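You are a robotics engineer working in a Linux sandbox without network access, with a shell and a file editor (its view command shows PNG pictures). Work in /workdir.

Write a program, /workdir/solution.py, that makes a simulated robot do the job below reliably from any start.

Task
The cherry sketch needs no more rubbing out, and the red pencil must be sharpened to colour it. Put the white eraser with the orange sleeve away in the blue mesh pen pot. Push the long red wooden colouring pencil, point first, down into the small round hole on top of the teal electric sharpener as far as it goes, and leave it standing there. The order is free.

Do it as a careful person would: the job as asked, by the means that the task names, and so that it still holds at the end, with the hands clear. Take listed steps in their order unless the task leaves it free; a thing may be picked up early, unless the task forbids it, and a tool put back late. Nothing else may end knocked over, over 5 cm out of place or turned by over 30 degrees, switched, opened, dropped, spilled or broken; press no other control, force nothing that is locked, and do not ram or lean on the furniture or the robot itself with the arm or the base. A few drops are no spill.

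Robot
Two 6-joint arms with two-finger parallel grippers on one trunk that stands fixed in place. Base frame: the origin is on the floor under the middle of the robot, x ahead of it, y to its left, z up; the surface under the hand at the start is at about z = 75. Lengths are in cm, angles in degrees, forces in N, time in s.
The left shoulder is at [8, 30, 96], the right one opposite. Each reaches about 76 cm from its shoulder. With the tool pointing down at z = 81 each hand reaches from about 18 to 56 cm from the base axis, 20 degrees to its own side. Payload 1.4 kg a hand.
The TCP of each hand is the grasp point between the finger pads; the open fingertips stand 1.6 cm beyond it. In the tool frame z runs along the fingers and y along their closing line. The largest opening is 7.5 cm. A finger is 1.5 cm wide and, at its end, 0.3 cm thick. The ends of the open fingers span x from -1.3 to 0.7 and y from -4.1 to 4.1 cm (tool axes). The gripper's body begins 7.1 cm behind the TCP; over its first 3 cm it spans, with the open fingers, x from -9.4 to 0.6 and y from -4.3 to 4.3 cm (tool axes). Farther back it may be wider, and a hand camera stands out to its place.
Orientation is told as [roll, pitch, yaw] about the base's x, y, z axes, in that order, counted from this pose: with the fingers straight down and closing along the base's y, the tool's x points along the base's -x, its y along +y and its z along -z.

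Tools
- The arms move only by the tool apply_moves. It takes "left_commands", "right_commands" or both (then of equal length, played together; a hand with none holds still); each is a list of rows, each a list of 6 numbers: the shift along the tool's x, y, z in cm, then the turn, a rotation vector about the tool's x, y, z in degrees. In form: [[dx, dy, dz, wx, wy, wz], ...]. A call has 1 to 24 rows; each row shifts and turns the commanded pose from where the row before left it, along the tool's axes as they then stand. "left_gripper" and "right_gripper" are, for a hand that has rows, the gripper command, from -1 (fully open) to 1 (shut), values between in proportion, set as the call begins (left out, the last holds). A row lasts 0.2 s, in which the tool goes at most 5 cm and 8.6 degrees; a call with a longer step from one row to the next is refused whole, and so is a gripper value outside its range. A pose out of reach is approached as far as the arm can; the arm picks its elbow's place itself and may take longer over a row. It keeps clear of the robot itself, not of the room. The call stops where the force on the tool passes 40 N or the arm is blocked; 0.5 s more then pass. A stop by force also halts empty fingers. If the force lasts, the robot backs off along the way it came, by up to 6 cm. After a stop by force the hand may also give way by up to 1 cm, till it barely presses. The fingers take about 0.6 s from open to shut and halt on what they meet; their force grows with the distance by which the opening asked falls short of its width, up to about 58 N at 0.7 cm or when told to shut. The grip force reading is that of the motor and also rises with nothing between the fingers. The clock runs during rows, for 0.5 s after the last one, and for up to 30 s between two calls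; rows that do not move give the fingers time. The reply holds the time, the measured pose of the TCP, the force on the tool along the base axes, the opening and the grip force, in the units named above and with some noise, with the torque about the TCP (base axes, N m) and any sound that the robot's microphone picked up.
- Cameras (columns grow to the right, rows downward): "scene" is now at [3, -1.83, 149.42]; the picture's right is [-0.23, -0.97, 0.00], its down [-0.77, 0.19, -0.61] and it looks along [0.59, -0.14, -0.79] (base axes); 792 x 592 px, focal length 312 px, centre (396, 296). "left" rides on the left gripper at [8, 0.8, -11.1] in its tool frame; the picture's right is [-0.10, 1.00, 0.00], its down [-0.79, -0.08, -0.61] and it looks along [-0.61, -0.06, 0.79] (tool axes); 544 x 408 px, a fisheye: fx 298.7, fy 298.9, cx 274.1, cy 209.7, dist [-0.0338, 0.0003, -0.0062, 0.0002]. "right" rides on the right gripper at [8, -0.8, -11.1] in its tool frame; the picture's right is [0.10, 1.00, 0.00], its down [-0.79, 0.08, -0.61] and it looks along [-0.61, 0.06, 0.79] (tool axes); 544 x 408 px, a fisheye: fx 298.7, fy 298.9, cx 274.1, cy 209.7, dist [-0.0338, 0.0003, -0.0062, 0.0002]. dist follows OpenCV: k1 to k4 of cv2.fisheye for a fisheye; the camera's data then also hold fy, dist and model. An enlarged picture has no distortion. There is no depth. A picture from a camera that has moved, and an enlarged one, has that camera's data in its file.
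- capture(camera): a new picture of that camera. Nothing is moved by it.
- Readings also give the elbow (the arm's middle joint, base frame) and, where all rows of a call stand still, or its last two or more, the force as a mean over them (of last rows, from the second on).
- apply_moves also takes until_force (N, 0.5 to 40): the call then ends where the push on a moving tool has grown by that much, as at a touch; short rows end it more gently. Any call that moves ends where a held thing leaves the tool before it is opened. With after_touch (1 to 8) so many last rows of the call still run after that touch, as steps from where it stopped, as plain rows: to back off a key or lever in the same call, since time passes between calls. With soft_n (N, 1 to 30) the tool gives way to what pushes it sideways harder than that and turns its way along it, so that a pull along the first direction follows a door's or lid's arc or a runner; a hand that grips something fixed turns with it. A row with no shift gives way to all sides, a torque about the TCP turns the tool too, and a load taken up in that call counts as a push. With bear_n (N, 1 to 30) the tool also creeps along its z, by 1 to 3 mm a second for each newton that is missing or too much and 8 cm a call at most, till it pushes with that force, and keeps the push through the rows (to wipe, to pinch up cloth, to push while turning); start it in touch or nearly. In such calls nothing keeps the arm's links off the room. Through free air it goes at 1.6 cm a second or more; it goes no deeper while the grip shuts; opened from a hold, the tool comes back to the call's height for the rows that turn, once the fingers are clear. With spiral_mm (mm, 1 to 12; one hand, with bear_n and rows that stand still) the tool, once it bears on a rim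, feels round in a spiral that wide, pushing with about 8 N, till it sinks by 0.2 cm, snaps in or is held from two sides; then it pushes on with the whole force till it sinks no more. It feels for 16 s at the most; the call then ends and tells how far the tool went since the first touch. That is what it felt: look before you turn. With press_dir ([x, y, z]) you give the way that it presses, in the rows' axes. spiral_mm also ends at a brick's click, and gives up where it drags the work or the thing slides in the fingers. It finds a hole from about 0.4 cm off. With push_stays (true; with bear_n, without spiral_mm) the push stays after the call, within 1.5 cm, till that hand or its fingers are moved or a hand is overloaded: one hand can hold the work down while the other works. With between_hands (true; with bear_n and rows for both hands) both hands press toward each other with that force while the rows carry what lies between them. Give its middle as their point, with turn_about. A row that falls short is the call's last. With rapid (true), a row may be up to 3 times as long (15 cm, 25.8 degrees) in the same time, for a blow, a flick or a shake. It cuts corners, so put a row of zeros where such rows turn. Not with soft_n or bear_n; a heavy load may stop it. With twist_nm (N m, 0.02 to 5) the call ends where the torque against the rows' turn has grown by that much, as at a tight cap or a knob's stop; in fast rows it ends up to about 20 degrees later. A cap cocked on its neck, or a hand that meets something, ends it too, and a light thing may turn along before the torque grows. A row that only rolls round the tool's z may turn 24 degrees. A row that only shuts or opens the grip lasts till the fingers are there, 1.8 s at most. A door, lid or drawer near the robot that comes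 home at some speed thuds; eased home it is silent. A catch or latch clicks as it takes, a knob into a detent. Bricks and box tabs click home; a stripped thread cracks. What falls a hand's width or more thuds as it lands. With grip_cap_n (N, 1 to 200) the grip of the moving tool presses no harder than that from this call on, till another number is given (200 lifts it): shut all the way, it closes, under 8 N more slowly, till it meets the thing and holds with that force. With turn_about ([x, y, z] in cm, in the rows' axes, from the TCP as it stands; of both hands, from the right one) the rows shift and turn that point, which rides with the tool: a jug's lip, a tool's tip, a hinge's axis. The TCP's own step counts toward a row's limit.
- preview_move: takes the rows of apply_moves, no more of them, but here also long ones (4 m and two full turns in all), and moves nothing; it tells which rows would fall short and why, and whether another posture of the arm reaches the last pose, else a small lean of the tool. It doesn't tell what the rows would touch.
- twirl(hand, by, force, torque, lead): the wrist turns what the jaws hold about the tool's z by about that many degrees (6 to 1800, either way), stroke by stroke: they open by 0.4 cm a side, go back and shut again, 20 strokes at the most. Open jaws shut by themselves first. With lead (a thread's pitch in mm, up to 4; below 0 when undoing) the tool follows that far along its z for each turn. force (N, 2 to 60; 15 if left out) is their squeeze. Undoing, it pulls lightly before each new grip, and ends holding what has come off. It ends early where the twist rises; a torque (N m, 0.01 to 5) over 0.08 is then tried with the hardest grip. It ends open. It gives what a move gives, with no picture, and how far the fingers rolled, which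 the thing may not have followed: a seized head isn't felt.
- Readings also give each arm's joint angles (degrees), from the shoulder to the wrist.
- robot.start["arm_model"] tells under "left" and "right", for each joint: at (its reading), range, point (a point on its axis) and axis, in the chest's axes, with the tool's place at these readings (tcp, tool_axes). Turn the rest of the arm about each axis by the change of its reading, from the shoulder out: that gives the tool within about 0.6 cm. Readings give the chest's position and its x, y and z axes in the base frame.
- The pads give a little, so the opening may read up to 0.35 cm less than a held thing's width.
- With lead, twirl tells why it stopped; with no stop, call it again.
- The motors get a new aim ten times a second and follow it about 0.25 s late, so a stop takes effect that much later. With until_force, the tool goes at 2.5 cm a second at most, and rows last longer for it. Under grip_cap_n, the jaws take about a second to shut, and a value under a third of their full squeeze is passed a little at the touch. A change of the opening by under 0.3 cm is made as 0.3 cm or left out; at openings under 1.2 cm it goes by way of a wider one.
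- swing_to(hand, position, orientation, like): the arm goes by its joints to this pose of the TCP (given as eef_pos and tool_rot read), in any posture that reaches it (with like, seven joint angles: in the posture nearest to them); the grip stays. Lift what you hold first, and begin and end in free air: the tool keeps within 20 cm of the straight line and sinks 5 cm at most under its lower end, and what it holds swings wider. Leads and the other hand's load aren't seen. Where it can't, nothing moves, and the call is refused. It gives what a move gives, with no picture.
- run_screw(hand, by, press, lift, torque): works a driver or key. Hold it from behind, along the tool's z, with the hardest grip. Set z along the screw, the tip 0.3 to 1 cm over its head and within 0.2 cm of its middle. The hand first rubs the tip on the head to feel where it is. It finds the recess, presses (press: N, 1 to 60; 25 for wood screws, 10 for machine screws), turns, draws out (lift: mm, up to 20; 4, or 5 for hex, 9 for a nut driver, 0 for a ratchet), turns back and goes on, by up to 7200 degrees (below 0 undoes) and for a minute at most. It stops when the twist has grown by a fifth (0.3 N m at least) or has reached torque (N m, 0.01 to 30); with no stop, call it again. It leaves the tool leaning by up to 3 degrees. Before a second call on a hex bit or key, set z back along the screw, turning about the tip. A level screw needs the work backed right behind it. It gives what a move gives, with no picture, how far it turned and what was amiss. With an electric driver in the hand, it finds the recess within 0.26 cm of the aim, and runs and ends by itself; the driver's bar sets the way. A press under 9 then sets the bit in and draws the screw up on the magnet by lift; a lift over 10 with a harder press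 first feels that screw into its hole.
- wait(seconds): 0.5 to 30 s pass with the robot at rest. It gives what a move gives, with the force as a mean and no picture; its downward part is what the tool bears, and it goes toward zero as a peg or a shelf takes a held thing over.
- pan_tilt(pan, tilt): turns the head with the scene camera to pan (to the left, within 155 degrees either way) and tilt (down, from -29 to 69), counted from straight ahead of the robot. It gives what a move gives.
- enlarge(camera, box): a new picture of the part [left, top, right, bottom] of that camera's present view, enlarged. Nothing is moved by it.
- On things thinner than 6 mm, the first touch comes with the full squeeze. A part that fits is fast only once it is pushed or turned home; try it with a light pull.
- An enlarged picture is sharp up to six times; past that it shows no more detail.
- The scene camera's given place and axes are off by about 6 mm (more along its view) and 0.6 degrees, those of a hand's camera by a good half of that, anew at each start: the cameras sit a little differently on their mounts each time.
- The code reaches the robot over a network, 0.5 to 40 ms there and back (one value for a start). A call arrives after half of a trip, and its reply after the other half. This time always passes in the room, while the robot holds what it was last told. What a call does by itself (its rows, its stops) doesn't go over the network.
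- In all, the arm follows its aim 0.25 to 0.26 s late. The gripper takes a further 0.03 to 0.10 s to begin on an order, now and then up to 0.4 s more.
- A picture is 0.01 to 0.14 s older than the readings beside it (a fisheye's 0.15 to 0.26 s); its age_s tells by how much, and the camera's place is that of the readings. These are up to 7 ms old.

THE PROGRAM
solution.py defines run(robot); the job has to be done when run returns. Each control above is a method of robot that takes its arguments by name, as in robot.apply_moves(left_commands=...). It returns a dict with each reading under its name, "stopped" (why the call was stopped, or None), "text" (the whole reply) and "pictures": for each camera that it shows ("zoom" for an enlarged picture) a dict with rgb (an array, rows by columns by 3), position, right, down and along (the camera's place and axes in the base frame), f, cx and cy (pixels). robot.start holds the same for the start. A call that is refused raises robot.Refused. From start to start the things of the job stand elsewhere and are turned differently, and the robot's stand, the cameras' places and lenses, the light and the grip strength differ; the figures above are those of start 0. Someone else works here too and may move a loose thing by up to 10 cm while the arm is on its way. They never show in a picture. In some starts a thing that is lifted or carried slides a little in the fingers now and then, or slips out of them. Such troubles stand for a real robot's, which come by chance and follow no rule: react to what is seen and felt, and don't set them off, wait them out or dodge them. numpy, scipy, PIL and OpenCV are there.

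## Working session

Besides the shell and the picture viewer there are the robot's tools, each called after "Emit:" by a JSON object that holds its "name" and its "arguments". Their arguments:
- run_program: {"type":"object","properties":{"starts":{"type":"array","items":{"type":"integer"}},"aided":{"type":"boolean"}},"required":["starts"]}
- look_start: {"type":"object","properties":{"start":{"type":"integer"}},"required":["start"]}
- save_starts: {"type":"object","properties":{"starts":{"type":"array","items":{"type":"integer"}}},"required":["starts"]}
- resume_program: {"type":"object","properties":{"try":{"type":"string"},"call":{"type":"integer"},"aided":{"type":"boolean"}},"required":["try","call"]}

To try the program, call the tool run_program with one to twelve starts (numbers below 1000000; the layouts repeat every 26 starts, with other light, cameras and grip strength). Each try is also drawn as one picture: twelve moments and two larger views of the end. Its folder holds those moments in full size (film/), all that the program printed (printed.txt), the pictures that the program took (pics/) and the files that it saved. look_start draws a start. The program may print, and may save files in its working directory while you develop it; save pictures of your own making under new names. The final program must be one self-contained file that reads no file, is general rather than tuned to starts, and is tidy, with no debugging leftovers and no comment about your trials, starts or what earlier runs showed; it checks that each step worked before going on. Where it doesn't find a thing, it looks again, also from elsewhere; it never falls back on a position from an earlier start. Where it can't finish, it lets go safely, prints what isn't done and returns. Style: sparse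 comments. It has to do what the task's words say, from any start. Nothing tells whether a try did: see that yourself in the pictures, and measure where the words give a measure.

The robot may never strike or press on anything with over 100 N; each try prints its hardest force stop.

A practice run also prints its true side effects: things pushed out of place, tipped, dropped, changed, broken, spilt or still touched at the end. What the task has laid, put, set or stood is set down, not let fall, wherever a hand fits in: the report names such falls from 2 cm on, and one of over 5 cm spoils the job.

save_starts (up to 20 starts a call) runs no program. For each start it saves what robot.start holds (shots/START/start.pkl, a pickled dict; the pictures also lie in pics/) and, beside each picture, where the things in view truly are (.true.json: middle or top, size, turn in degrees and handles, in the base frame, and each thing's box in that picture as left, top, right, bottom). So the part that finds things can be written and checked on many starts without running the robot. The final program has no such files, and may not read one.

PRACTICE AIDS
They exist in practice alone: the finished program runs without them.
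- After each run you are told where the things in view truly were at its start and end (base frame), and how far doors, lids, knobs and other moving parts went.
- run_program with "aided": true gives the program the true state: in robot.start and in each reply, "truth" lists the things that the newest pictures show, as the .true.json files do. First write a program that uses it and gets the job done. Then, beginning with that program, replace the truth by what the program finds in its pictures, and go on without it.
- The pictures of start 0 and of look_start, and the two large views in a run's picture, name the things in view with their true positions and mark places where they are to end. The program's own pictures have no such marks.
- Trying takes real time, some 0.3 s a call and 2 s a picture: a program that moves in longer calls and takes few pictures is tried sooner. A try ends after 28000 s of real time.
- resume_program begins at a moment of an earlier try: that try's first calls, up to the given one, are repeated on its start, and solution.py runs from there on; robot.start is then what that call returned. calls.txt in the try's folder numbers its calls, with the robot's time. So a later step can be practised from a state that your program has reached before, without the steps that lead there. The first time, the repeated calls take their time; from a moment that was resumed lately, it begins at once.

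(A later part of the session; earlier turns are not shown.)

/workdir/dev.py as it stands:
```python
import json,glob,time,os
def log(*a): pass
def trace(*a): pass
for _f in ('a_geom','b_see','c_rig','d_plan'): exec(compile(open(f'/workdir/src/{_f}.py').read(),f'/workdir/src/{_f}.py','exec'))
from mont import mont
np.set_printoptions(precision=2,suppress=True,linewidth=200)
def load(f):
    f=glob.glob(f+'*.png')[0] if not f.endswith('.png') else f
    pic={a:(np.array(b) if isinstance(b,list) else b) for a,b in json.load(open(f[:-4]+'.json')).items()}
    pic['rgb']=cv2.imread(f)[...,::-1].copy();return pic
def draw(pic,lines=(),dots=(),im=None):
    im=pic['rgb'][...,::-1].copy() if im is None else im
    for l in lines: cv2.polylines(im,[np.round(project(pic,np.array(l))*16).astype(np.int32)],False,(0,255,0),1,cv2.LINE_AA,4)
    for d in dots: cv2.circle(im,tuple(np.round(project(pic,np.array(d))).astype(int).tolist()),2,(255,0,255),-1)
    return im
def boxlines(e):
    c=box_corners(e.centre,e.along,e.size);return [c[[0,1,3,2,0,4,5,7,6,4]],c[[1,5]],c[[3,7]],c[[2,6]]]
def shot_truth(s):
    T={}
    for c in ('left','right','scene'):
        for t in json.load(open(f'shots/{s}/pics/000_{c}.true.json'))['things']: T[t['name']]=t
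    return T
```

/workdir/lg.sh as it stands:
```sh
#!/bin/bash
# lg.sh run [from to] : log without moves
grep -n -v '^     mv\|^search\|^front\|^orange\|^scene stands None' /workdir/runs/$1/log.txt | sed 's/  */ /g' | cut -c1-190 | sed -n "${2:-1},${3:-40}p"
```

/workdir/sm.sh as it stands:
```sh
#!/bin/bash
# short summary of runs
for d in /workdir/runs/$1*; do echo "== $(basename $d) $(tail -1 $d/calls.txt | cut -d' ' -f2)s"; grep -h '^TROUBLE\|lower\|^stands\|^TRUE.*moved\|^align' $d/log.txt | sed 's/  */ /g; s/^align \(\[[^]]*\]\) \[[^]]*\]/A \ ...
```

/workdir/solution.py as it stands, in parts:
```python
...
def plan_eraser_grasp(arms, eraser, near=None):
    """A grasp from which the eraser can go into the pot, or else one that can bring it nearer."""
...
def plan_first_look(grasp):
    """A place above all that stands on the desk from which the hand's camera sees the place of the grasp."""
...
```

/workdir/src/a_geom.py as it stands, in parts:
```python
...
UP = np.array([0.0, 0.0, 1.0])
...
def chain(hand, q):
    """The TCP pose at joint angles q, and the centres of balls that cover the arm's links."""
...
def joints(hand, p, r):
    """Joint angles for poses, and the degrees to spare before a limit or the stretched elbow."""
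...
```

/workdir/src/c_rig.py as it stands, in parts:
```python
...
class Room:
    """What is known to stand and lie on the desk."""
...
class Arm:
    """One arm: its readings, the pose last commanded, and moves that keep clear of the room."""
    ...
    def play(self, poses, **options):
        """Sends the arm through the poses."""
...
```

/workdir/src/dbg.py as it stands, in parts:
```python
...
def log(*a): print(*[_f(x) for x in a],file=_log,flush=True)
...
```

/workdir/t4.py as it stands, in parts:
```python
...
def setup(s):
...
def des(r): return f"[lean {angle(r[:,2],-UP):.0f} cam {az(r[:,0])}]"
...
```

Emit:
{"name": "run_program", "arguments": {"starts": [41,42,43,44,46,47], "aided": true}}

```text
start 41: the program ran to its end; ended at 177 s after 117 calls; force stops 0; side effects: none; picture: runs/010_start41/film.png
truly, at the start (base frame, cm): eraser middle [51.5, -0.1, 75.6], turned -128.0 degrees; pen pot middle [48.1, -27.8, 79.9], turned -82.0 degrees; blunt colouring pencil middle [53.4, 8.0, 75.4], turned -90.0 degrees; sharpener's mouth top [59.0, 28.2, 83.0], turned -22.0 degrees; electric pencil sharpener middle [59.7, 29.9, 80.9], turned -22.0 degrees; shavings tray middle [58.5, 27.0, 77.7], turned -22.0 degrees; felt pen cap middle [71.1, -15.1, 75.6], turned -3.0 degrees; wine felt pen cap middle [72.5, -15.3, 75.6], turned 87.0 degrees; felt pen cap middle [73.9, -15.2, 75.6], turned -3.0 degrees; felt pen cap middle [75.2, -15.1, 75.6], turned -3.0 degrees; felt pen middle [71.4, -9.4, 75.6], turned -3.0 degrees; pencil sketch of cherries middle [78.5, 28.5, 75.0], its own corners [[67.5, 35.1, 75.0], [68.5, 20.4, 75.0], [89.5, 21.9, 75.0], [88.5, 36.6, 75.0]], 100% lying open; wine felt pen middle [72.8, -9.5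, 75.6], turned 87.0 degrees; felt pen cap middle [76.8, -15.3, 75.6], turned -3.0 degrees; left table drawer middle [63.7, 5.0, 65.5], slid to 0.0 (shut 0.0, open 32.0); felt pen middle [74.2, -9.4, 75.6], turned -3.0 degrees
truly, at the end (base frame, cm): eraser middle [47.7, -28.1, 76.0], turned 176.0 degrees; pen pot middle [48.0, -27.9, 79.9], turned -83.0 degrees; blunt colouring pencil middle [59.4, 28.7, 91.6], turned -43.0 degrees; sharpener's mouth top [59.1, 28.2, 83.0], turned -22.0 degrees; electric pencil sharpener middle [59.7, 29.9, 80.9], turned -22.0 degrees; shavings tray middle [58.6, 27.0, 77.7], turned -22.0 degrees; right table drawer middle [63.7, -65.0, 65.5], slid to 0.0 (shut 0.0, open 32.0)
truly, parts that move: left table drawer slides from 0 (shut) to 320 (open) mm: 0 at the start, 0 to 0 on the way, 0 at the end; right table drawer slides from 0 (shut) to 320 (open) mm: 0 at the start, 0 to 0 on the way, 0 at the end
True True

start 42: the program ran to its end; ended at 154 s after 111 calls; force stops 0; side effects: none; picture: runs/010_start42/film.png
truly, at the start (base frame, cm): eraser middle [57.8, -0.8, 75.6], turned -136.0 degrees; pen pot middle [61.4, -10.0, 79.9], turned -17.0 degrees; blunt colouring pencil middle [53.4, 8.0, 75.4], turned -90.0 degrees; sharpener's mouth top [52.7, 27.3, 83.0], turned 167.0 degrees; electric pencil sharpener middle [52.3, 25.6, 80.9], turned 167.0 degrees; shavings tray middle [53.0, 28.6, 77.7], turned 167.0 degrees; felt pen cap middle [71.1, -15.1, 75.6], turned -3.0 degrees; wine felt pen cap middle [72.5, -15.3, 75.6], turned 87.0 degrees; felt pen cap middle [73.9, -15.2, 75.6], turned -3.0 degrees; felt pen cap middle [75.2, -15.1, 75.6], turned -3.0 degrees; felt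 pen middle [71.4, -9.4, 75.6], turned -3.0 degrees; pencil sketch of cherries middle [78.5, 28.5, 75.0], its own corners [[67.5, 35.1, 75.0], [68.5, 20.4, 75.0], [89.5, 21.9, 75.0], [88.5, 36.6, 75.0]], 100% lying open; wine felt pen middle [72.8, -9.5, 75.6], turned 87.0 degrees; felt pen cap middle [76.8, -15.3, 75.6], turned -3.0 degrees; left table drawer middle [63.7, 5.0, 65.5], slid to 0.0 (shut 0.0, open 32.0); felt pen middle [74.2, -9.4, 75.6], turned -3.0 degrees
truly, at the end (base frame, cm): eraser middle [61.0, -10.2, 76.0], turned -163.0 degrees; pen pot middle [61.3, -10.0, 79.9], turned -16.0 degrees; blunt colouring pencil middle [52.8, 26.8, 91.6], turned -52.0 degrees; sharpener's mouth top [52.7, 27.3, 83.0], turned 167.0 degrees; electric pencil sharpener middle [52.3, 25.6, 80.9], turned 167.0 degrees; right table drawer middle [63.7, -65.0, 65.5], slid to 0.0 (shut 0.0, open 32.0)
truly, parts that move: left table drawer slides from 0 (shut) to 320 (open) mm: 0 at the start, 0 to 0 on the way, 0 at the end; right table drawer slides from 0 (shut) to 320 (open) mm: 0 at the start, 0 to 0 on the way, 0 at the end
True True

start 43: the program ran to its end; ended at 218 s after 175 calls; force stops 1, the hardest at 40 N; side effects: pencil red is still touched; picture: runs/010_start43/film.png
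truly, at the start (base frame, cm): eraser middle [65.4, -9.1, 75.6], turned 92.0 degrees; pen pot middle [53.7, -21.7, 79.9], turned 128.0 degrees; blunt colouring pencil middle [53.4, -2.0, 75.4], turned -90.0 degrees; sharpener's mouth top [56.5, 18.1, 83.0], turned -173.0 degrees; shavings tray middle [56.3, 19.4, 77.7], turned -173.0 degrees; electric pencil sharpener middle [56.7, 16.3, 80.9], turned -173.0 degrees; felt pen cap middle [71.1, -25.1, 75.6], turned -3.0 degrees; wine felt pen cap middle [72.5, -25.3, 75.6], turned 87.0 degrees; felt pen middle [71.4, -19.4, 75.6], turned -3.0 degrees; felt pen cap middle [73.9, -25.2, 75.6], turned -3.0 degrees; wine felt pen middle [72.8, -19.5, 75.6], turned 87.0 degrees; felt pen cap middle [75.2, -25.1, 75.6], turned -3.0 degrees; felt pen middle [74.2, -19.4, 75.6], turned -3.0 degrees; felt pen cap middle [76.8, -25.3, 75.6], turned -3.0 degrees; felt pen middle [75.6, -19.4, 75.6], turned -3.0 degrees; lime felt pen cap middle [78.1, -25.4, 75.6], turned -4.0 degrees
truly, at the end (base frame, cm): eraser middle [65.4, -9.1, 75.6], turned 92.0 degrees; pen pot middle [53.7, -21.7, 79.9], turned 128.0 degrees; blunt colouring pencil middle [41.5, -50.4, 93.3], turned -119.0 degrees; sharpener's mouth top [56.5, 18.1, 83.0], turned -173.0 degrees; shavings tray middle [56.3, 19.4, 77.7], turned -173.0 degrees; electric pencil sharpener middle [56.7, 16.3, 80.9], turned -173.0 degrees; felt pen cap middle [71.1, -25.1, 75.6], turned -3.0 degrees
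truly, parts that move: left table drawer slides from 0 (shut) to 320 (open) mm: 0 at the start, 0 to 0 on the way, 0 at the end
Trying again: the right arm was stopped: stopped in row 2 (right hand): the arm was blocked; the commanded pose is now the measured one
Trying again: the right arm was stopped: stopped in row 3 (right hand): the arm was blocked; the commanded pose is now the measured one
Trying again: the right arm was stopped: stopped in row 2 (right hand): the arm was blocked; the commanded pose is now the measured one
Trying again: the right arm was stopped: stopped in row 20 (right hand): the arm was blocked; the commanded pose is now the measured one
Trying again: the right arm was stopped: stopped in row 2 (right hand): the arm was blocked; the commanded pose is now the measured one
Trying again: the right arm was stopped: stopped in row 3 (right hand): the arm was blocked; the commanded pose is now the measured one
Trying again: the right arm was stopped: stopped in row 3 (right hand): the arm was blocked; the commanded pose is now the measured one
Trying again: the pencil may have been moved
Trying again: the right arm was stopped: stopped in row 2 (right hand): the force on the tool passed its limit at 40 N (the readings are from after the stop); the commanded pose is now the measured one
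Trying again: the pencil was not found
Trying again: the pencil was not found
Trying again: the pencil was not found
False False

start 44: the program ran to its end; ended at 610 s after 460 calls; force stops 1, the hardest at 40 N; side effects: pen pot was pushed out of place; picture: runs/010_start44/film.png
truly, at the start (base frame, cm): eraser middle [51.4, -9.1, 75.6], turned -57.0 degrees; pen pot middle [50.9, -22.2, 79.9], turned -122.0 degrees; blunt colouring pencil middle [48.4, 3.0, 75.4], turned -90.0 degrees; sharpener's mouth top [49.7, 13.2, 83.0], turned 52.0 degrees; electric pencil sharpener middle [48.3, 14.3, 80.9], turned 52.0 degrees; shavings tray middle [50.8, 12.4, 77.7], turned 52.0 degrees; felt pen cap middle [66.1, -20.1, 75.6], turned -3.0 degrees; wine felt pen cap middle [67.5, -20.3, 75.6], turned 87.0 degrees; felt pen cap middle [68.9, -20.2, 75.6], turned -3.0 degrees; felt pen middle [66.4, -14.4, 75.6], turned -3.0 degrees; felt pen cap middle [70.2, -20.1, 75.6], turned -3.0 degrees; wine felt pen middle [67.8, -14.5, 75.6], turned 87.0 degrees; felt pen cap middle [71.8, -20.3, 75.6], turned -3.0 degrees; felt pen middle [69.2, -14.4, 75.6], turned -3.0 degrees; lime felt pen cap middle [73.1, -20.4, 75.6], turned -4.0 degrees; pencil sketch of cherries middle [73.5, 23.5, 75.0], its own corners [[62.5, 30.1, 75.0], [63.5, 15.4, 75.0], [84.5, 16.9, 75.0], [83.5, 31.6, 75.0]], 100% lying open
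truly, at the end (base frame, cm): eraser middle [49.7, -49.0, 76.0], turned 170.0 degrees; pen pot middle [50.3, -49.0, 79.9], turned -123.0 degrees; blunt colouring pencil middle [49.1, 13.1, 91.6], turned -41.0 degrees; sharpener's mouth top [49.7, 13.2, 83.0], turned 52.0 degrees; electric pencil sharpener middle [48.3, 14.3, 80.9], turned 52.0 degrees; felt pen cap middle [66.1, -20.1, 75.6], turned -3.0 degrees; wine felt pen cap middle [67.5, -20.3, 75.6], turned 87.0 degrees; right table drawer middle [58.7, -70.0, 65.5], slid to 0.0 (shut 0.0, open 32.0); felt pen cap middle [68.9, -20.2, 75.6], turned -3.0 degrees
truly, parts that move: right table drawer slides from 0 (shut) to 320 (open) mm: 0 at the start, 0 to 0 on the way, 0 at the end; left table drawer slides from 0 (shut) to 320 (open) mm: 0 at the start, 0 to 0 on the way, 0 at the end
Trying again: the eraser may have been moved
Trying again: the hand did not come to rest over the pen pot
Trying again: the right arm was stopped: stopped in row 1 (right hand): the force on the tool passed its limit at 40 N (the readings are from after the stop); the commanded pose is now the measured one
Trying again: the pencil may have been moved
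Trying again: the sharpener's mouth is not in sight
True True

start 46: the program ran to its end; ended at 397 s after 260 calls; force stops 0; side effects: none; picture: runs/010_start46/film.png
truly, at the start (base frame, cm): eraser middle [62.9, -13.5, 75.6], turned 136.0 degrees; pen pot middle [50.1, -32.4, 79.9], turned -150.0 degrees; blunt colouring pencil middle [53.4, 3.0, 75.4], turned -90.0 degrees; sharpener's mouth top [56.8, 15.3, 83.0], turned -121.0 degrees; shavings tray middle [55.6, 16.0, 77.7], turned -121.0 degrees; electric pencil sharpener middle [58.3, 14.4, 80.9], turned -121.0 degrees; felt pen cap middle [71.1, -20.1, 75.6], turned -3.0 degrees; wine felt pen cap middle [72.5, -20.3, 75.6], turned 87.0 degrees; felt pen cap middle [73.9, -20.2, 75.6], turned -3.0 degrees; felt pen middle [71.4, -14.4, 75.6], turned -3.0 degrees; felt pen cap middle [75.2, -20.1, 75.6], turned -3.0 degrees; wine felt pen middle [72.8, -14.5, 75.6], turned 87.0 degrees; felt pen cap middle [76.8, -20.3, 75.6], turned -3.0 degrees; felt pen middle [74.2, -14.4, 75.6], turned -3.0 degrees; lime felt pen cap middle [78.1, -20.4, 75.6], turned -4.0 degrees; felt pen middle [75.6, -14.4, 75.6], turned -3.0 degrees
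truly, at the end (base frame, cm): eraser middle [49.2, -32.4, 76.0], turned -180.0 degrees; pen pot middle [50.1, -32.4, 79.9], turned -149.0 degrees; blunt colouring pencil middle [56.2, 15.5, 91.6], turned 139.0 degrees; sharpener's mouth top [56.8, 15.3, 83.0], turned -121.0 degrees; shavings tray middle [55.6, 16.0, 77.7], turned -121.0 degrees; electric pencil sharpener middle [58.3, 14.4, 80.9], turned -121.0 degrees
truly, parts that move: left table drawer slides from 0 (shut) to 320 (open) mm: 0 at the start, 0 to 0 on the way, 0 at the end
Trying again: the pencil has slid too far in the fingers
Trying again: the pencil has slid too far in the fingers
Trying again: the sharpener's mouth is not in sight
True True

start 47: the program ran to its end; ended at 196 s after 153 calls; force stops 0; side effects: none; picture: runs/010_start47/film.png
truly, at the start (base frame, cm): eraser middle [52.1, 1.1, 75.6], turned -30.0 degrees; pen pot middle [42.1, -26.1, 79.9], turned -155.0 degrees; blunt colouring pencil middle [48.4, 8.0, 75.4], turned -90.0 degrees; sharpener's mouth top [54.4, 18.0, 83.0], turned 175.0 degrees; shavings tray middle [54.5, 19.3, 77.7], turned 175.0 degrees; electric pencil sharpener middle [54.2, 16.2, 80.9], turned 175.0 degrees; felt pen cap middle [66.1, -15.1, 75.6], turned -3.0 degrees; wine felt pen cap middle [67.5, -15.3, 75.6], turned 87.0 degrees; felt pen cap middle [68.9, -15.2, 75.6], turned -3.0 degrees; felt pen cap middle [70.2, -15.1, 75.6], turned -3.0 degrees; pencil sketch of cherries middle [73.5, 28.5, 75.0], its own corners [[62.5, 35.1, 75.0], [63.5, 20.4, 75.0], [84.5, 21.9, 75.0], [83.5, 36.6, 75.0]], 100% lying open; felt pen middle [66.4, -9.4, 75.6], turned -3.0 degrees; felt pen cap middle [71.8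, -15.3, 75.6], turned -3.0 degrees; wine felt pen middle [67.8, -9.5, 75.6], turned 87.0 degrees; lime felt pen cap middle [73.1, -15.4, 75.6], turned -4.0 degrees; left table drawer middle [58.7, 5.0, 65.5], slid to 0.0 (shut 0.0, open 32.0)
truly, at the end (base frame, cm): eraser middle [41.6, -25.7, 76.0], turned 6.0 degrees; pen pot middle [42.0, -26.2, 79.9], turned -155.0 degrees; blunt colouring pencil middle [54.3, 18.5, 91.6], turned -62.0 degrees; sharpener's mouth top [54.4, 18.0, 83.0], turned 175.0 degrees; electric pencil sharpener middle [54.2, 16.2, 80.9], turned 175.0 degrees; right table drawer middle [58.7, -65.0, 65.5], slid to 0.0 (shut 0.0, open 32.0); pencil sketch of cherries middle [73.5, 28.5, 75.0], its own corners [[62.5, 35.1, 75.0], [63.5, 20.4, 75.0], [84.5, 21.9, 75.0], [83.5, 36.6, 75.0]], 100% lying open
truly, parts that move: left table drawer slides from 0 (shut) to 320 (open) mm: 0 at the start, 0 to 0 on the way, 0 at the end; right table drawer slides from 0 (shut) to 320 (open) mm: 0 at the start, 0 to 0 on the way, 0 at the end
Trying again: the sharpener's mouth is not in sight
True True
```

```bash
cd /workdir && ./sm.sh 010 1100; ./lg.sh 010_start44 1 60 | grep -v 'eraser?' | cut -c1-140
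```

```text
== 010_start41 177.1s
 off 0.43;TRUE eraser [47.80 -28.00 76.00] 0 moved 5.8 55.60; off 0.81; off 0.00;A [-0.11 0.50 3.56] 1.55;A [0.12 0.17 1.16] 1.45;TRUE electric [60.00 29.80 81.00] 3 moved 0.3 142.80;TRUE electric [60.30 29.70 81.20] 6 moved 0.4 144.00;TRUE electric [59.70 29.90 80.90] 0 moved 0.7 145.10; off 1.38;TRUE blunt co [59.40 28.70 91.60] 175 moved 0.3 165.40;stands [0.91 1.16 13.02] -0.20;

== 010_start42 153.9s
 off -0.26; off 0.36;TRUE eraser [58.10 -0.80 75.80] 11 moved 0.4 39.80;TRUE eraser [61.10 -10.20 76.00] 0 moved 6.5 56.50; off -0.02;TRUE blunt co [53.60 7.60 75.40] 90 moved 0.4 86.80;A [0.68 -0.87 4.06] 3.61;A [0.20 0.14 1.08] 1.78; off -0.36;TRUE blunt co [52.80 26.80 91.60] 175 moved 0.3 142.70;stands [0.38 -1.21 13.18] -0.06;

== 010_start43 218.5s
TROUBLE the right arm was stopped: stopped in row 2 (right hand): the arm was blocked; the commanded;TROUBLE the right arm was stopped: stopped in row 3 (right hand): the arm was blocked; the commanded;TROUBLE the right arm was stopped: stopped in row 2 (right hand): the arm was blocked; the commanded;TROUBLE the right arm was stopped: stopped in row 20 (right hand): the arm was blocked; the commande;TROUBLE the right arm was stopped: stopped in row 2 (right hand): the arm was blocked; the commanded;TROUBLE the right arm was stopped: stopped in row 3 (right hand): the arm was blocked; the commanded;TROUBLE the right arm was stopped: stopped in row 3 (right hand): the arm was blocked; the commanded;TROUBLE the pencil may have been moved; off -0.69; off 0.17;TRUE blunt co [54.00 -2.00 75.60] 91 moved 0.6 132.90;TROUBLE the right arm was stopped: stopped in row 2 (right hand): the force on the tool passed its l;TRUE blunt co [54.00 -2.00 80.20] 91 moved 4.6 134.70;TRUE blunt co [41.50 -50.30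 93.30] 101 moved 51.6 138.70;TRUE blunt co [49.10 -8.10 93.00] 98 moved 42.9 156.20;TRUE blunt c

== 010_start44 610.4s
TROUBLE the eraser may have been moved; off -0.18;TRUE eraser [52.50 -8.70 75.60] 0 moved 1.2 78.10;TRUE pen pot [50.20 -25.70 79.90] 0 moved 3.6 85.50;TRUE pen pot [50.30 -26.80 79.90] 0 moved 1.1 87.10;TRUE pen pot [51.60 -32.20 79.90] 0 moved 5.6 93.80;TRUE pen pot [52.20 -38.10 79.90] 0 moved 5.9 100.40;TRUE pen pot [51.60 -43.50 79.90] 0 moved 5.4 106.80;TRUE pen pot [50.30 -49.00 79.90] 0 moved 5.7 113.80;TROUBLE the hand did not come to rest over the pen pot; off -0.29;TRUE eraser [46.00 -7.30 75.60] 0 moved 1.3 140.10; off -0.11;TRUE eraser [46.90 -6.70 75.60] 0 moved 1.1 212.10;TROUBLE the right arm was stopped: stopped in row 1 (right hand): the force on the tool passed its l;TRUE eraser [46.70 -6.90 75.60] 0 moved 0.3 213.80; off 0.50;TRUE eraser [47.00 -6.50 75.70] 4 moved 0.5 269.00;TRUE eraser [49.70 -49.00 76.00] 0 moved 6.3 290.00;TROUBLE the pencil may have been moved; off 1.17; off -0.03;TRUE blunt co [48.50 3.60 75.40] 90 moved 0.6 434.60;TROUBLE the sharpener's mouth is not in sight; off 0.51;TRUE blunt co [42.20 -8.60 75.40] 90 moved 1.5 494.00;TRUE blunt co [42.

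== 010_start46 396.7s
 off 0.72; off 0.01;TRUE eraser [63.20 -13.30 75.70] 5 moved 0.4 50.00;TRUE eraser [49.20 -32.40 76.00] 0 moved 7.1 66.20; off 0.74; off -0.01;TROUBLE the pencil has slid too far in the fingers; off 0.62; off 0.42;TRUE blunt co [52.50 -2.50 75.40] 90 moved 0.4 178.00;TROUBLE the pencil has slid too far in the fingers; off 0.09; off 0.26;TRUE blunt co [52.10 -6.90 75.40] 90 moved 1.0 246.30;TROUBLE the sharpener's mouth is not in sight; off -0.23;TRUE blunt co [46.10 -7.60 75.40] 90 moved 1.4 314.20;TRUE blunt co [44.10 -7.10 75.40] 90 moved 2.1 316.50; off 0.06;A [0.58 1.30 2.68] 0.84;A [-0.16 -0.09 1.21] 1.85; off 1.30;stands [-1.06 0.49 13.13] -0.12;

== 010_start47 195.5s
 off 0.12;TRUE eraser [52.10 0.00 75.60] 2 moved 1.1 34.10;TRUE eraser [41.60 -25.60 76.00] 0 moved 6.3 52.20; off 0.08;TRUE blunt co [48.60 7.70 75.40] 90 moved 0.4 122.80;A [0.50 -1.20 2.33] 2.05;A [0.01 -0.05 0.91] 2.39; off -0.39;TRUE blunt co [54.30 18.50 91.60] 175 moved 0.4 183.60;TROUBLE the sharpener's mouth is not in sight;

1:TRUE pen pot [50.90 -22.20 79.90] 0 1.90 [39.70 30.27 93.84]
2:TRUE electric [48.30 14.30 80.90] 0 1.90 [39.70 30.27 93.84]
3:TRUE eraser [51.40 -9.10 75.60] 0 1.90 [39.70 30.27 93.84]
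4:TRUE blunt co [48.40 3.00 75.40] 90 1.90 [39.70 30.27 93.84]
15:grasp right 1.33 [51.51 -9.19 76.69] 10.00 5.50 [0.00 0.00 11.00]
23: sight eraser [53.90 -5.26 77.21]@-60 0.87
24:TROUBLE the eraser may have been moved
34:grasp right 1.33 [51.55 -9.20 76.69] 10.00 5.50 [0.00 0.00 11.00]
41: sight eraser [51.33 -7.21 75.74]@-60 0.95
42:grasp right 2.68 [51.47 -7.45 76.69] 10.00 5.50 [0.00 0.00 6.50]
48: sight eraser [50.95 -7.43 75.67]@-59 0.94
49:grasp right 1.67 [51.09 -7.66 76.69] 10.00 5.50 [0.00 0.00 3.00]
55: sight eraser [50.58 -7.73 75.64]@-60 0.94
69: lower: off -0.18
70:TRUE eraser [52.50 -8.70 75.60] 0 moved 1.2 78.10 [51.93 -7.20 76.46]
73:TRUE pen pot [50.20 -25.70 79.90] 0 moved 3.6 85.50 [49.12 -20.17 86.70]
75:TRUE pen pot [50.30 -26.80 79.90] 0 moved 1.1 87.10 [49.47 -20.77 84.24]
81: held eraser [0.49 -0.01 1.00] [-0.08 0.00 1.12] [1.00 0.02 0.00] 0.87
82:pot [50.21 -20.79 84.81] [52.06 -26.47 84.54] 1.33 [49.77 -20.87 82.67] 20.00
83:TRUE pen pot [51.60 -32.20 79.90] 0 moved 5.6 93.80 [51.62 -26.37 83.71]
89: held eraser [-2.20 0.12 1.56] [0.49 -0.00 1.00] [-1.00 0.00 0.00] 0.92
90:pot [52.06 -26.47 84.54] [53.96 -32.54 84.67] 1.25 [52.09 -26.47 83.01] 25.00
91:TRUE pen pot [52.20 -38.10 79.90] 0 moved 5.9 100.40 [53.04 -32.47 83.72]
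97: held eraser [-2.22 0.17 1.54] [0.49 -0.00 1.00] [-1.00 -0.02 0.00] 0.88
98:pot [53.96 -32.54 84.67] [53.94 -38.65 84.88] 1.24 [53.99 -32.54 83.14] 25.00
99:TRUE pen pot [51.60 -43.50 79.90] 0 moved 5.4 106.80 [53.53 -38.64 84.30]
105: held eraser [-2.17 -0.06 1.59] [0.49 -0.00 1.00] [-1.00 0.06 0.00] 0.91
106:pot [53.94 -38.65 84.88] [53.42 -44.74 84.80] 1.22 [53.97 -38.66 83.35] 25.00
107:TRUE pen pot [50.30 -49.00 79.90] 0 moved 5.7 113.80 [53.03 -44.74 84.23]
113: held eraser [-2.22 0.18 1.60] [0.49 -0.00 1.00] [-1.00 -0.04 0.00] 0.93
114:pot [53.42 -44.74 84.80] [52.04 -50.86 84.82] 1.23 [53.44 -44.75 83.27] 25.00
115:TROUBLE the hand did not come to rest over the pen pot
127: lower: off -0.29
130:TRUE eraser [46.00 -7.30 75.60] 0 moved 1.3 140.10 [44.51 -4.92 81.89]
158:grasp right 1.35 [45.80 -6.99 76.69] 10.00 5.50 [-1.47 1.35 11.00]
165: sight eraser [46.96 -5.61 75.36]@133 0.95
166:grasp right 2.46 [46.77 -5.41 76.69] 10.00 5.50 [0.00 0.00 6.50]
172: sight eraser [46.39 -6.06 75.59]@133 0.94
173:grasp right 1.34 [46.20 -5.85 76.69] 10.00 5.50 [0.00 0.00 3.00]
179: sight eraser [46.15 -6.28 75.68]@133 0.92
192: lower: off -0.11
193:TRUE eraser [46.90 -6.70 75.60] 0 moved 1.1 212.10 [46.43 -5.26 77.23]
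195:TROUBLE the right arm was stopped: stopped in row 1 (right hand): the force on the tool passed its limit at 40 N (the readings are from 
196:TRUE eraser [46.70 -6.90 75.60] 0 moved 0.3 213.80 [46.14 -5.50 81.63]
223:grasp right 1.35 [46.40 -6.61 76.69] 10.00 5.50 [-1.51 1.31 11.00]
225: sight eraser [47.71 -4.99 75.25]@135 0.95
226:grasp right 2.33 [47.51 -4.79 76.69] 10.00 5.50 [0.00 0.00 6.50]
228: sight eraser [47.24 -5.35 75.48]@134 0.95
229:grasp right 1.46 [47.05 -5.15 76.69] 10.00 5.50 [0.00 0.00 3.00]
231: sight eraser [47.03 -5.63 75.56]@134 0.93
241: lower: off 0.50
242:TRUE eraser [47.00 -6.50 75.70] 4 moved 0.5 269.00 [47.20 -5.35 77.14]
246: held eraser [0.34 0.15 1.22] [-0.08 -0.00 1.12] [1.00 -0.01 0.00] 0.92
247:pot [50.74 -47.72 84.84] [50.36 -49.89 85.81] 1.33 [50.32 -47.56 82.70] 20.00
250: held eraser [0.19 0.09 1.47] [0.34 0.00 1.22] [1.00 -0.01 0.00] 0.93
```

```bash
cd /workdir && cat > mv.sh <<'E'
#!/bin/bash
sed -n "$2,$3p" /workdir/runs/$1/log.txt | sed "s/  */ /g; s/\['stops so far: [0-9]*'\]//" | cut -c1-${4:-170}
E
chmod +x mv.sh; ./mv.sh 010_start44 15 33 120| grep -v 'search\|front\|orange'; ./mv.sh 010_start44 56 88;  ./mv.sh 010_start44 190 198 200; echo; ./mv.sh 010_start43 15 24 200
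```

```text
grasp right 1.33 [51.51 -9.19 76.69] 10.00 5.50 [0.00 0.00 11.00]
 mv r 13.50 at [36.66 -46.19 93.77] err [0.06 0.08 -0.24] 0.80 F [1.5, 0.0, 0.2] w 5.50 
 mv r 18.90 at [54.16 -8.17 88.68] err [2.50 0.95 0.01] 6.70 F [-1.4, -0.8, -3.3] w 5.50 
 mv r 19.80 at [54.50 -7.95 88.51] err [2.99 1.24 0.82] 8.30 F [-2.4, 0.0, -1.2] w 5.50 
 mv r 20.90 at [48.82 -10.50 86.14] err [-0.01 -0.19 -0.81] 0.90 F [10.3, 4.7, -0.1] w 5.50 
 mv r 22.30 at [56.16 -6.92 90.25] err [4.64 2.08 1.75] 13.20 F [-17.1, -8.1, -6.8] w 5.50 
 mv r 23.60 at [48.53 -10.77 85.33] err [-0.40 -0.42 -1.38] 2.70 F [12.2, 6.4, -0.9] w 5.50 
 mv r 24.70 at [55.83 -7.03 90.12] err [3.92 1.74 1.05] 12.30 F [-15.9, -7.2, -7.1] w 5.50 
 sight eraser [53.90 -5.26 77.21]@-60 0.87
TROUBLE the eraser may have been moved
 mv r 27.10 at [56.12 -6.93 89.01] err [4.21 1.84 -6.06] 12.10 F [9.2, 4.9, -3.7] w 5.50 
 mv r 32.50 at [36.20 -46.44 87.74] err [-0.40 -0.17 -6.27] 0.90 F [3.4, -2.3, 0.3] w 5.50 
 mv r 33.30 at [36.15 -46.45 87.69] err [-0.45 -0.18 -6.32] 0.90 F [3.2, -1.6, -0.4] w 5.50 
 eraser? [50.86 -8.19 75.60] [51.40 -8.97 75.54]@-56 0.95
 mv r 63.10 at [50.77 -7.93 77.16] err [-0.26 -0.26 -5.03] 1.40 F [-3.1, -2.4, 2.2] w 5.50 
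 mv r 64.20 at [50.79 -7.91 77.11] err [-0.24 -0.24 -4.38] 1.50 F [-6.6, -3.4, 3.1] w 5.50 
 mv r 65.40 at [50.84 -7.90 77.05] err [-0.18 -0.22 -3.74] 1.40 F [-2.8, 0.0, 6.4] w 5.50 
 mv r 66.50 at [50.86 -7.85 76.96] err [-0.11 -0.15 -3.13] 1.40 F [0.1, 0.4, 8.1] w 5.50 
 mv r 67.70 at [50.87 -7.86 76.89] err [-0.05 -0.11 -2.50] 1.40 F [1.7, -0.1, 11.4] w 5.46 
 mv r 68.80 at [50.89 -7.88 76.82] err [0.03 -0.09 -1.87] 1.50 F [3.9, 2.9, 12.7] w 5.46 
 mv r 69.90 at [50.89 -7.89 76.77] err [0.10 -0.07 -1.22] 1.70 F [1.3, 0.6, 15.6] w 5.46 
 mv r 71.00 at [50.87 -7.91 76.68] err [0.15 -0.06 -0.61] 1.90 F [-0.9, -0.6, 17.4] w 5.46 
 mv r 72.20 at [50.88 -7.89 76.60] err [0.22 -0.03 0.01] 2.00 F [-2.6, -1.0, 18.7] w 5.46 
 mv r 73.30 at [50.88 -7.87 76.53] err [0.29 0.01 0.64] 2.20 F [-3.7, 0.2, 21.2] w 5.42 
 mv r 74.50 at [50.88 -7.87 76.47] err [0.36 0.05 1.28] 2.20 F [-3.8, -2.4, 23.3] w 5.42 
 mv r 75.60 at [50.88 -7.86 76.38] err [0.42 0.09 1.89] 2.30 F [-5.5, -1.3, 24.3] w 5.42 
 mv r 76.50 at [50.87 -7.83 76.51] err [0.41 0.12 0.93] 2.40 F [-1.2, 0.5, 22.2] w 5.42 
 lower: off -0.18
TRUE eraser [52.50 -8.70 75.60] 0 moved 1.2 78.10 [51.93 -7.20 76.46]
 mv r 78.10 at [51.93 -7.20 76.46] err [1.47 0.75 0.88] 5.00 F [-0.9, 0.6, 20.3] w 1.79 
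 mv r 80.00 at [51.77 -7.32 77.00] err [1.31 0.63 -4.08] 5.10 F [3.8, 3.0, 4.0] w 1.79 true [52.5, -8.7, 75.6] -57.0 1 inhand [1.83 0.18 0.03]
TRUE pen pot [50.20 -25.70 79.90] 0 moved 3.6 85.50 [49.12 -20.17 86.70]
 mv r 85.50 at [49.12 -20.17 86.70] err [-0.74 0.04 -6.34] 0.80 F [7.8, 1.7, 0.2] w 1.76 true [48.7, -20.8, 85.0] -158.0 8 inhand [ 1.19 -0.44 0.31]
TRUE pen pot [50.30 -26.80 79.90] 0 moved 1.1 87.10 [49.47 -20.77 84.24]
 mv r 87.10 at [49.47 -20.77 84.24] err [-0.30 0.10 -4.99] 1.70 F [0.2, 0.6, 2.8] w 1.76 true [49.1, -21.3, 82.6] -167.0 11 inhand [ 1.11 -0.47 0.23]
 mv r 88.40 at [48.91 -21.01 85.48] err [-1.03 -0.08 -6.75] 0.80 F [0.1, 1.0, -2.5] w 1.76 true [48.5, -21.6, 83.7] -167.0 9 inhand [ 1.15 -0.52 0.39]
 mv r 89.30 at [49.38 -20.93 85.89] err [-0.84 -0.10 -6.31] 0.40 F [-3.2, -0.1, -1.5] w 1.76 true [49.0, -21.5, 84.1] -167.0 10 inhand [ 1.14 -0.51 0.4 ]
 mv r 90.30 at [49.37 -20.93 85.91] err [-0.79 -0.11 -6.29] 0.40 F [0.3, 0.4, -1.6] w 1.76 true [49.0, -21.5, 84.2] -167.0 10 inhand [ 1.11 -0.51 0.32]
 mv r 91.20 at [49.37 -20.93 85.91] err [-0.77 -0.11 -6.30] 0.40 F [0.9, -0.2, -1.4] w 1.76 true [49.0, -21.5, 84.2] -167.0 10 inhand [ 1.1 -0.51 0.32]
 held eraser [0.49 -0.01 1.00] [-0.08 0.00 1.12] [1.00 0.02 0.00] 0.87
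pot [50.21 -20.79 84.81] [52.06 -26.47 84.54] 1.33 [49.77 -20.87 82.67] 20.00
TRUE pen pot [51.60 -32.20 79.90] 0 moved 5.6 93.80 [51.62 -26.37 83.71]
 mv r 93.80 at [51.62 -26.37 83.71] err [-0.47 0.10 -5.50] 1.20 F [0.8, 0.3, 1.6] w 1.76 true [51.2, -26.5, 81.9] -176.0 15 inhand [ 0.67 -0.14 0.44]
 mv r 95.20 at [51.25 -26.56 85.31] err [-1.09 -0.03 -6.89] 1.10 F [0.8, -0.6, -2.2] w 1.76 true [50.8, -26.7, 83.4] -176.0 14 inhand [ 0.7 -0.15 0.55]
 mv r 96.10 at [51.75 -26.51 85.82] err [-0.80 -0.05 -6.35] 0.70 F [-1.0, 0.5, -1.1] w 1.76 true [51.3, -26.7, 83.9] -176.0 14 inhand [ 0.73 -0.2 0.55]
 mv r 97.00 at [51.76 -26.51 85.83] err [-0.70 -0.06 -6.35] 0.70 F [2.0, 1.0, -0.7] w 1.76 true [51.3, -26.7, 83.9] -176.0 14 inhand [ 0.74 -0.2 0.55]
 mv r 98.00 at [51.75 -26.51 85.83] err [-0.66 -0.07 -6.36] 0.70 F [2.1, -0.1, -1.1] w 1.76 true [51.3, -26.7, 83.9] -176.0 14 inhand [ 0.73 -0.2 0.55]
 mv r 210.30 at [46.33 -5.58 76.44] err [0.94 1.61 1.99] 5.30 F [-7.6, -4.8, 28.9] w 5.38 
 mv r 211.20 at [46.31 -5.59 76.58] err [0.92 1.60 0.94] 5.40 F [-2.2, -1.2, 25.7] w 5.42 
 lower: off -0.11
TRUE eraser [46.90 -6.70 75.60] 0 moved 1.1 212.10 [46.43 -5.26 77.23]
 mv r 212.10 at [46.43 -5.26 77.23] err [0.00 0.00 0.00] 0.00 F [-0.7, -0.8, 5.1] w 3.24 stopped in row 1 (right hand): the force on the tool passed its limit at 40 N (the readings are from after the 
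TROUBLE the right arm was stopped: stopped in row 1 (right hand): the force on the tool passed its limit at 40 N (the readings are from after the stop); the commanded pose is now the measured one
TRUE eraser [46.70 -6.90 75.60] 0 moved 0.3 213.80 [46.14 -5.50 81.63]
 mv r 213.80 at [46.14 -5.50 81.63] err [-0.29 -0.24 -1.60] 1.00 F [-0.7, -0.6, -2.4] w 3.28 ['stops so far: 1, the hardest at 40 N'] 
 mv r 217.40 at [36.44 -46.25 93.46] err [-0.16 0.02 -0.55] 0.60 F [4.4, -1.9, 0.5] w 3.28 ['stops so far: 1, the hardest at 40 N'] 

search eraser [56.00 -6.00 75.00] [64.89 -7.85 75.54]@92
grasp right 9.00 [64.48 -8.94 77.22] 46.68 5.50 [0.64 -5.97 11.00]
 mv r 14.60 at [36.61 -46.26 93.84] err [0.01 0.01 -0.17] 0.60 F [2.9, -0.4, 0.3] w 5.49 
 mv r 19.20 at [64.63 -15.43 86.97] err [-0.48 -0.53 -1.25] 2.60 F [12.5, 0.6, 1.0] w 5.49 
 mv r 20.60 at [63.92 -15.22 85.10] err [0.00 0.00 0.00] 0.00 F [6.0, 0.3, -2.7] w 5.49 stopped in row 2 (right hand): the arm was blocked; the commanded pose is now the measured one ['stops so far: 1
TROUBLE the right arm was stopped: stopped in row 2 (right hand): the arm was blocked; the commanded pose is now the measured one
 mv r 22.00 at [64.54 -15.19 89.12] err [0.00 0.00 0.00] 0.00 F [1.5, 0.3, -0.2] w 5.49 stopped in row 3 (right hand): the arm was blocked; the commanded pose is now the measured one ['stops so far: 2
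TROUBLE the right arm was stopped: stopped in row 3 (right hand): the arm was blocked; the commanded pose is now the measured one
 mv r 23.20 at [65.39 -15.06 92.69] err [0.00 0.00 0.00] 0.00 F [-4.0, -0.4, 1.4] w 5.49 stopped in row 2 (right hand): the arm was blocked; the commanded pose is now the measured one ['stops so far: 
TROUBLE the right arm was stopped: stopped in row 2 (right hand): the arm was blocked; the commanded pose is now the measured one
```

```bash
cd /workdir && cat > t8.py <<'E'
from t4 import *
for s in (44,43):
    L,R,room,e,pc=setup(s%26)
    g=plan_eraser_grasp([L,R],e);h=plan_first_look(g);print(s,g.position,des(g.axes),h-g.position)
    for up in (0,3,6.5,9,11): print(up,joints('right',g.position+UP*up,g.axes))
    print(joints('right',h,g.axes))
E
python3 t8.py; cat src/a_geom.py > solution.py; cat >> solution.py <<'E'
def run(robot):
    print(robot.start['text'])
    r=Rotation.from_euler("xyz", robot.start["right_tool_rot"], degrees=True).as_matrix() @ np.diag([-1.0, 1, -1])
    print(robot.preview_move(right_commands=[[*(r.T@UP*2),0,0,0]]*2)['text'])
    rep=robot.apply_moves(right_commands=[[*(r.T@UP*2),0,0,0]]*2);print(rep['text'],[k for k in rep if not k.startswith(('left','chest'))])
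E
sed -n 10,14p runs/010_start44/calls.txt
```

```text
44 [51.55 -9.33 76.69] [lean 10 cam -57] [ 0.54 -0.84 11.  ]
0 (array([ 26.05,  63.49,  55.33,  62.4 ,  -9.93, -97.06]), np.float64(18.939005531074258))
3 (array([ 26.05,  61.29,  52.64,  67.29,  -9.93, -97.06]), np.float64(17.325117223199417))
6.5 (array([ 26.05,  59.76,  47.56,  73.9 ,  -9.93, -97.06]), np.float64(14.100643022612772))
9 (array([ 26.05,  59.62,  42.16,  79.45,  -9.93, -97.06]), np.float64(8.549616088610975))
11 (array([ 26.05,  60.44,  36.03,  84.76,  -9.93, -97.06]), np.float64(3.2430273360866977))
(array([ 24.91,  61.36,  34.26,  85.81,  -9.9 , -98.21]), np.float64(2.1934227956364367))
43 [ 64.99 -10.19  77.22] [lean 47 cam -83] [ 0.  0. 11.]
0 (array([ 12.11,  73.4 ,  42.88,  33.91, -37.74, -66.31]), np.float64(11.47038649874074))
3 (array([ 12.11,  70.93,  40.92,  38.33, -37.74, -66.31]), np.float64(10.2973244652905))
6.5 (array([ 12.11,  69.39,  36.01,  44.79, -37.74, -66.31]), np.float64(7.3469592965323445))
9 (array([ 12.11,  69.8 ,  29.51,  50.87, -37.74, -66.31]), np.float64(3.4508702414069448))
11 (array([ 12.11,  73.9 ,  16.68,  59.61, -37.74, -66.31]), np.float64(-4.250607721074648))
(array([ 12.11,  73.9 ,  16.68,  59.61, -37.74, -66.31]), np.float64(-4.250607721074648))
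10 13.5 s apply_moves
11 18.9 s apply_moves
12 19.8 s apply_moves
13 20.9 s apply_moves
14 22.3 s apply_moves
```

```bash
cd /workdir && cat src/a_geom.py > solution.py; cat >> solution.py <<'E'
def run(robot):
    def show(rep): print([l for l in rep['text'].split('\n') if not l.startswith(('left','chest','head'))])
    show(robot.start)
    r=Rotation.from_euler("xyz", robot.start["right_tool_rot"], degrees=True).as_matrix() @ np.diag([-1.0, 1, -1])
    show(robot.wait(seconds=1))
    show(robot.preview_move(right_commands=[[*(r.T@UP*2),0,0,0]]*2))
    rep=robot.apply_moves(right_commands=[[*(r.T@UP*2),0,0,0]]*2);show(rep);print([k for k in rep if not k.startswith(('left','chest'))])
    show(robot.apply_moves(right_commands=[[*(r.T@UP*-2),0,0,0]]*2+[[0]*6]*3))
E
```

```text
(no output)
```

Emit:
{"name": "resume_program", "arguments": {"try": "010_start44", "call": 11}}

```text
start 44: the program ran to its end; ended at 23 s after 4 calls; force stops 0; side effects: none; picture: runs/011_start44/film.png
truly, at the start (base frame, cm): eraser middle [51.4, -9.1, 75.6], turned -57.0 degrees; pen pot middle [50.9, -22.2, 79.9], turned -122.0 degrees; blunt colouring pencil middle [48.4, 3.0, 75.4], turned -90.0 degrees; sharpener's mouth top [49.7, 13.2, 83.0], turned 52.0 degrees; electric pencil sharpener middle [48.3, 14.3, 80.9], turned 52.0 degrees; shavings tray middle [50.8, 12.4, 77.7], turned 52.0 degrees; felt pen cap middle [66.1, -20.1, 75.6], turned -3.0 degrees; wine felt pen cap middle [67.5, -20.3, 75.6], turned 87.0 degrees; felt pen cap middle [68.9, -20.2, 75.6], turned -3.0 degrees; felt pen middle [66.4, -14.4, 75.6], turned -3.0 degrees; felt pen cap middle [70.2, -20.1, 75.6], turned -3.0 degrees; wine felt pen middle [67.8, -14.5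, 75.6], turned 87.0 degrees; felt pen cap middle [71.8, -20.3, 75.6], turned -3.0 degrees; felt pen middle [69.2, -14.4, 75.6], turned -3.0 degrees; lime felt pen cap middle [73.1, -20.4, 75.6], turned -4.0 degrees; pencil sketch of cherries middle [73.5, 23.5, 75.0], its own corners [[62.5, 30.1, 75.0], [63.5, 15.4, 75.0], [84.5, 16.9, 75.0], [83.5, 31.6, 75.0]], 100% lying open
truly, at the end (base frame, cm): eraser middle [51.4, -9.1, 75.6], turned -57.0 degrees; pen pot middle [50.9, -22.2, 79.9], turned -122.0 degrees; blunt colouring pencil middle [48.4, 3.0, 75.4], turned -90.0 degrees; sharpener's mouth top [49.7, 13.2, 83.0], turned 52.0 degrees; felt pen middle [66.4, -14.4, 75.6], turned -3.0 degrees; wine felt pen middle [67.8, -14.5, 75.6], turned 87.0 degrees; felt pen middle [69.2, -14.4, 75.6], turned -3.0 degrees; felt pen cap middle [66.1, -20.1, 75.6], turned -3.0 degrees; wine felt pen cap middle [67.5, -20.3, 75.6], turned 87.0 degrees; felt pen middle [70.6, -14.4, 75.6], turned -3.0 degrees; felt pen cap middle [68.9, -20.2, 75.6], turned -3.0 degrees; felt pen middle [72.1, -14.5, 75.6], turned -3.0 degrees; felt pen cap middle [70.2, -20.1, 75.6], turned -3.0 degrees; left table drawer middle [58.7, 0.0, 65.5], slid to 0.0 (shut 0.0, open 32.0); lime felt pen middle [73.5, -14.6, 75.6], turned -4.0 degrees; felt pen cap middle [71.8, -20.3, 75.6], turned -3.0 degrees
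truly, parts that move: left table drawer slides from 0 (shut) to 320 (open) mm: 0 at the start, 0 to 0 on the way, 0 at the end
['clock: 18.9', 'right_eef_pos: [54.19, -8.15, 88.68]', 'right_tool_rot: [-7.9, -8.8, 124.9]', 'right_force: [0.3, -0.5, -3.9]', 'right_wrist_torque: [0.3, -0.72, -0.07]', 'right_gripper_width: 5.5', 'right_grip_force: 0.1', 'right_joint angles: [25.9, 58.3, 0.0, 38.3, 76.8, 80.1, -97.8]', 'right_elbow: [27.99, -19.28, 109.9]', "right joints allow a turn about the tool's z of: [10.0, -10.0]"]
['clock: 20.4', 'right_eef_pos: [54.18, -8.1, 88.66]', 'right_tool_rot: [-7.9, -8.8, 125.0]', 'right_force: [-7.2, -3.0, -4.6]', 'right_mean force: [-7.28, -3.08, -4.32]', 'right_wrist_torque: [0.37, -0.78, -0.02]', 'right_gripper_width: 5.5', 'right_grip_force: 0.1', 'right_joint angles: [26.0, 58.4, 0.0, 38.2, 76.9, 80.1, -97.8]', 'right_elbow: [27.99, -19.29, 109.78]']
['right hand would fall short: row 1, 2 (row 1: joint 4 at its end (1 is at the shoulder); short by 0.9 cm and 0.0 degrees; no clear posture reaches the last pose from here; it does with the tool turned by [8.0, -12.0, -3.0] degrees about the base axes)']
['clock: 21.1', 'right_eef_pos: [56.45, -7.02, 91.43]', 'right_tool_rot: [-14.8, -7.7, 126.0]', 'right_force: [-16.9, -7.7, -7.8]', 'right_wrist_torque: [0.66, -1.43, -0.04]', 'right_gripper_width: 5.5', 'right_grip_force: 0.0', 'right_joint angles: [26.0, 58.3, 0.0, 33.4, 74.8, 80.1, -97.9]', 'right_elbow: [27.99, -19.3, 109.88]', 'right hand out of reach, approached as far as the arm can: row 1 (row 1: joint 4 at its end (1 is at the shoulder); short by 1.0 cm and 0.0 degrees)', "right joints allow a turn about the tool's z of: [0.0, -10.0]"]
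['stopped', 'text', 'clock', 'right_eef_pos', 'right_tool_rot', 'right_force', 'right_wrist_torque', 'right_gripper_width', 'right_grip_force', 'right_joint angles', 'right_elbow', 'right hand out of reach, approached as far as the arm can', "right joints allow a turn about the tool's z of", 'head pan, tilt', 'pictures']
['clock: 22.7', 'right_eef_pos: [51.24, -9.46, 84.89]', 'right_tool_rot: [-0.3, -9.9, 123.8]', 'right_force: [10.9, 5.1, 0.7]', 'right_mean force: [12.45, 5.48, -0.05]', 'right_wrist_torque: [-0.03, 0.04, -0.01]', 'right_gripper_width: 5.5', 'right_grip_force: 0.0', 'right_joint angles: [26.1, 57.7, 0.0, 47.6, 75.8, 80.1, -97.8]', 'right_elbow: [27.79, -19.31, 110.12]', "right joints allow a turn about the tool's z of: [30.0, -10.0]"]
```

```bash
cd /workdir && ls runs/011_start44/film | head -20; python3 -c "
import cv2;i=cv2.imread('runs/011_start44/film.png');print(i.shape);h=i.shape[0];cv2.imwrite('v/a.png',i[int(h*.58):])"
```

```text
00_0s.png
01_0s.png
02_6s.png
03_6s.png
04_6s.png
05_13s.png
06_13s.png
07_19s.png
08_19s.png
09_19s.png
10_23s.png
11_23s.png
(1000, 1280, 3)
```

View /workdir/v/a.png

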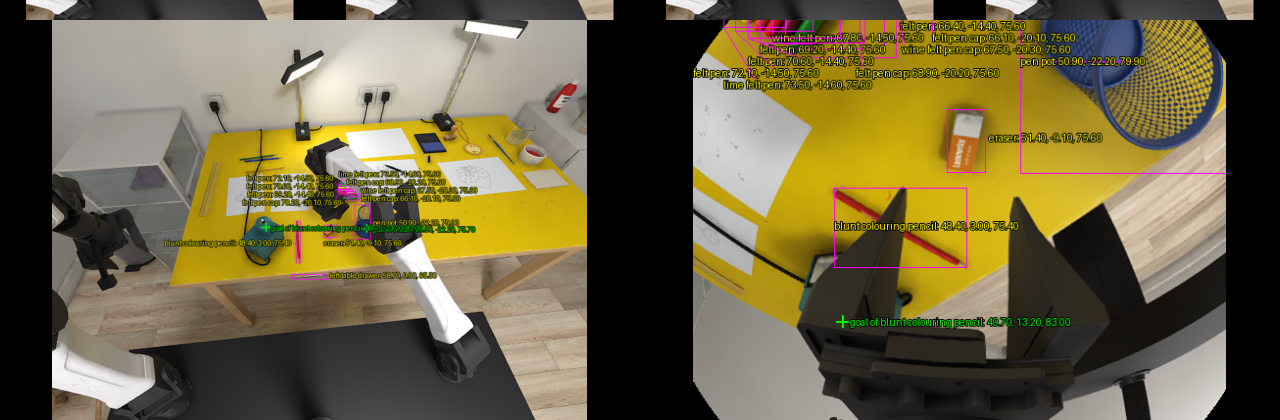

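```bash
cd /workdir && cat src/a_geom.py src/b_see.py src/c_rig.py src/dbg.py > solution.py; cat >> solution.py <<'E'
def run(robot):
    rd=dict(robot.start);room=Room();L,R=Arm(robot,rd,room,'left'),Arm(robot,rd,room,'right');L.partner,R.partner=R,L
    def go(q):
        q0=joints('right',*R.aim)[0];n=int(np.abs(q-q0).max()/4)+2
        p,r,_=chain('right',np.linspace(q0,q,n)[1:]);R.play([*zip(p,r),(p[-1],r[-1])])
        j=np.array(rd['right_joint angles'])[[0,1,3,4,5,6]]-[0,0,0,0,90,0]
        return j-q
    for lift,elbow in ((30,60),(50,40)):
      for yaw,roll in ((0,0),(-10,-50),(-10,-98),(10,98),(-35,-66),(0,0)):
        o=''
        for pitch in (60,72,78,84,60):
            try: d=go(np.array([0,lift,elbow,pitch,yaw,roll],float));o+=' | %.0f: %.1f %.1f %.1f T%.2f'%(pitch,d[1],d[2],d[3],rd['right_wrist_torque'][1])
            except Trouble as t: o+=' STOP'
        print(lift,elbow,yaw,roll,o)
E
```

```text
(no output)
```

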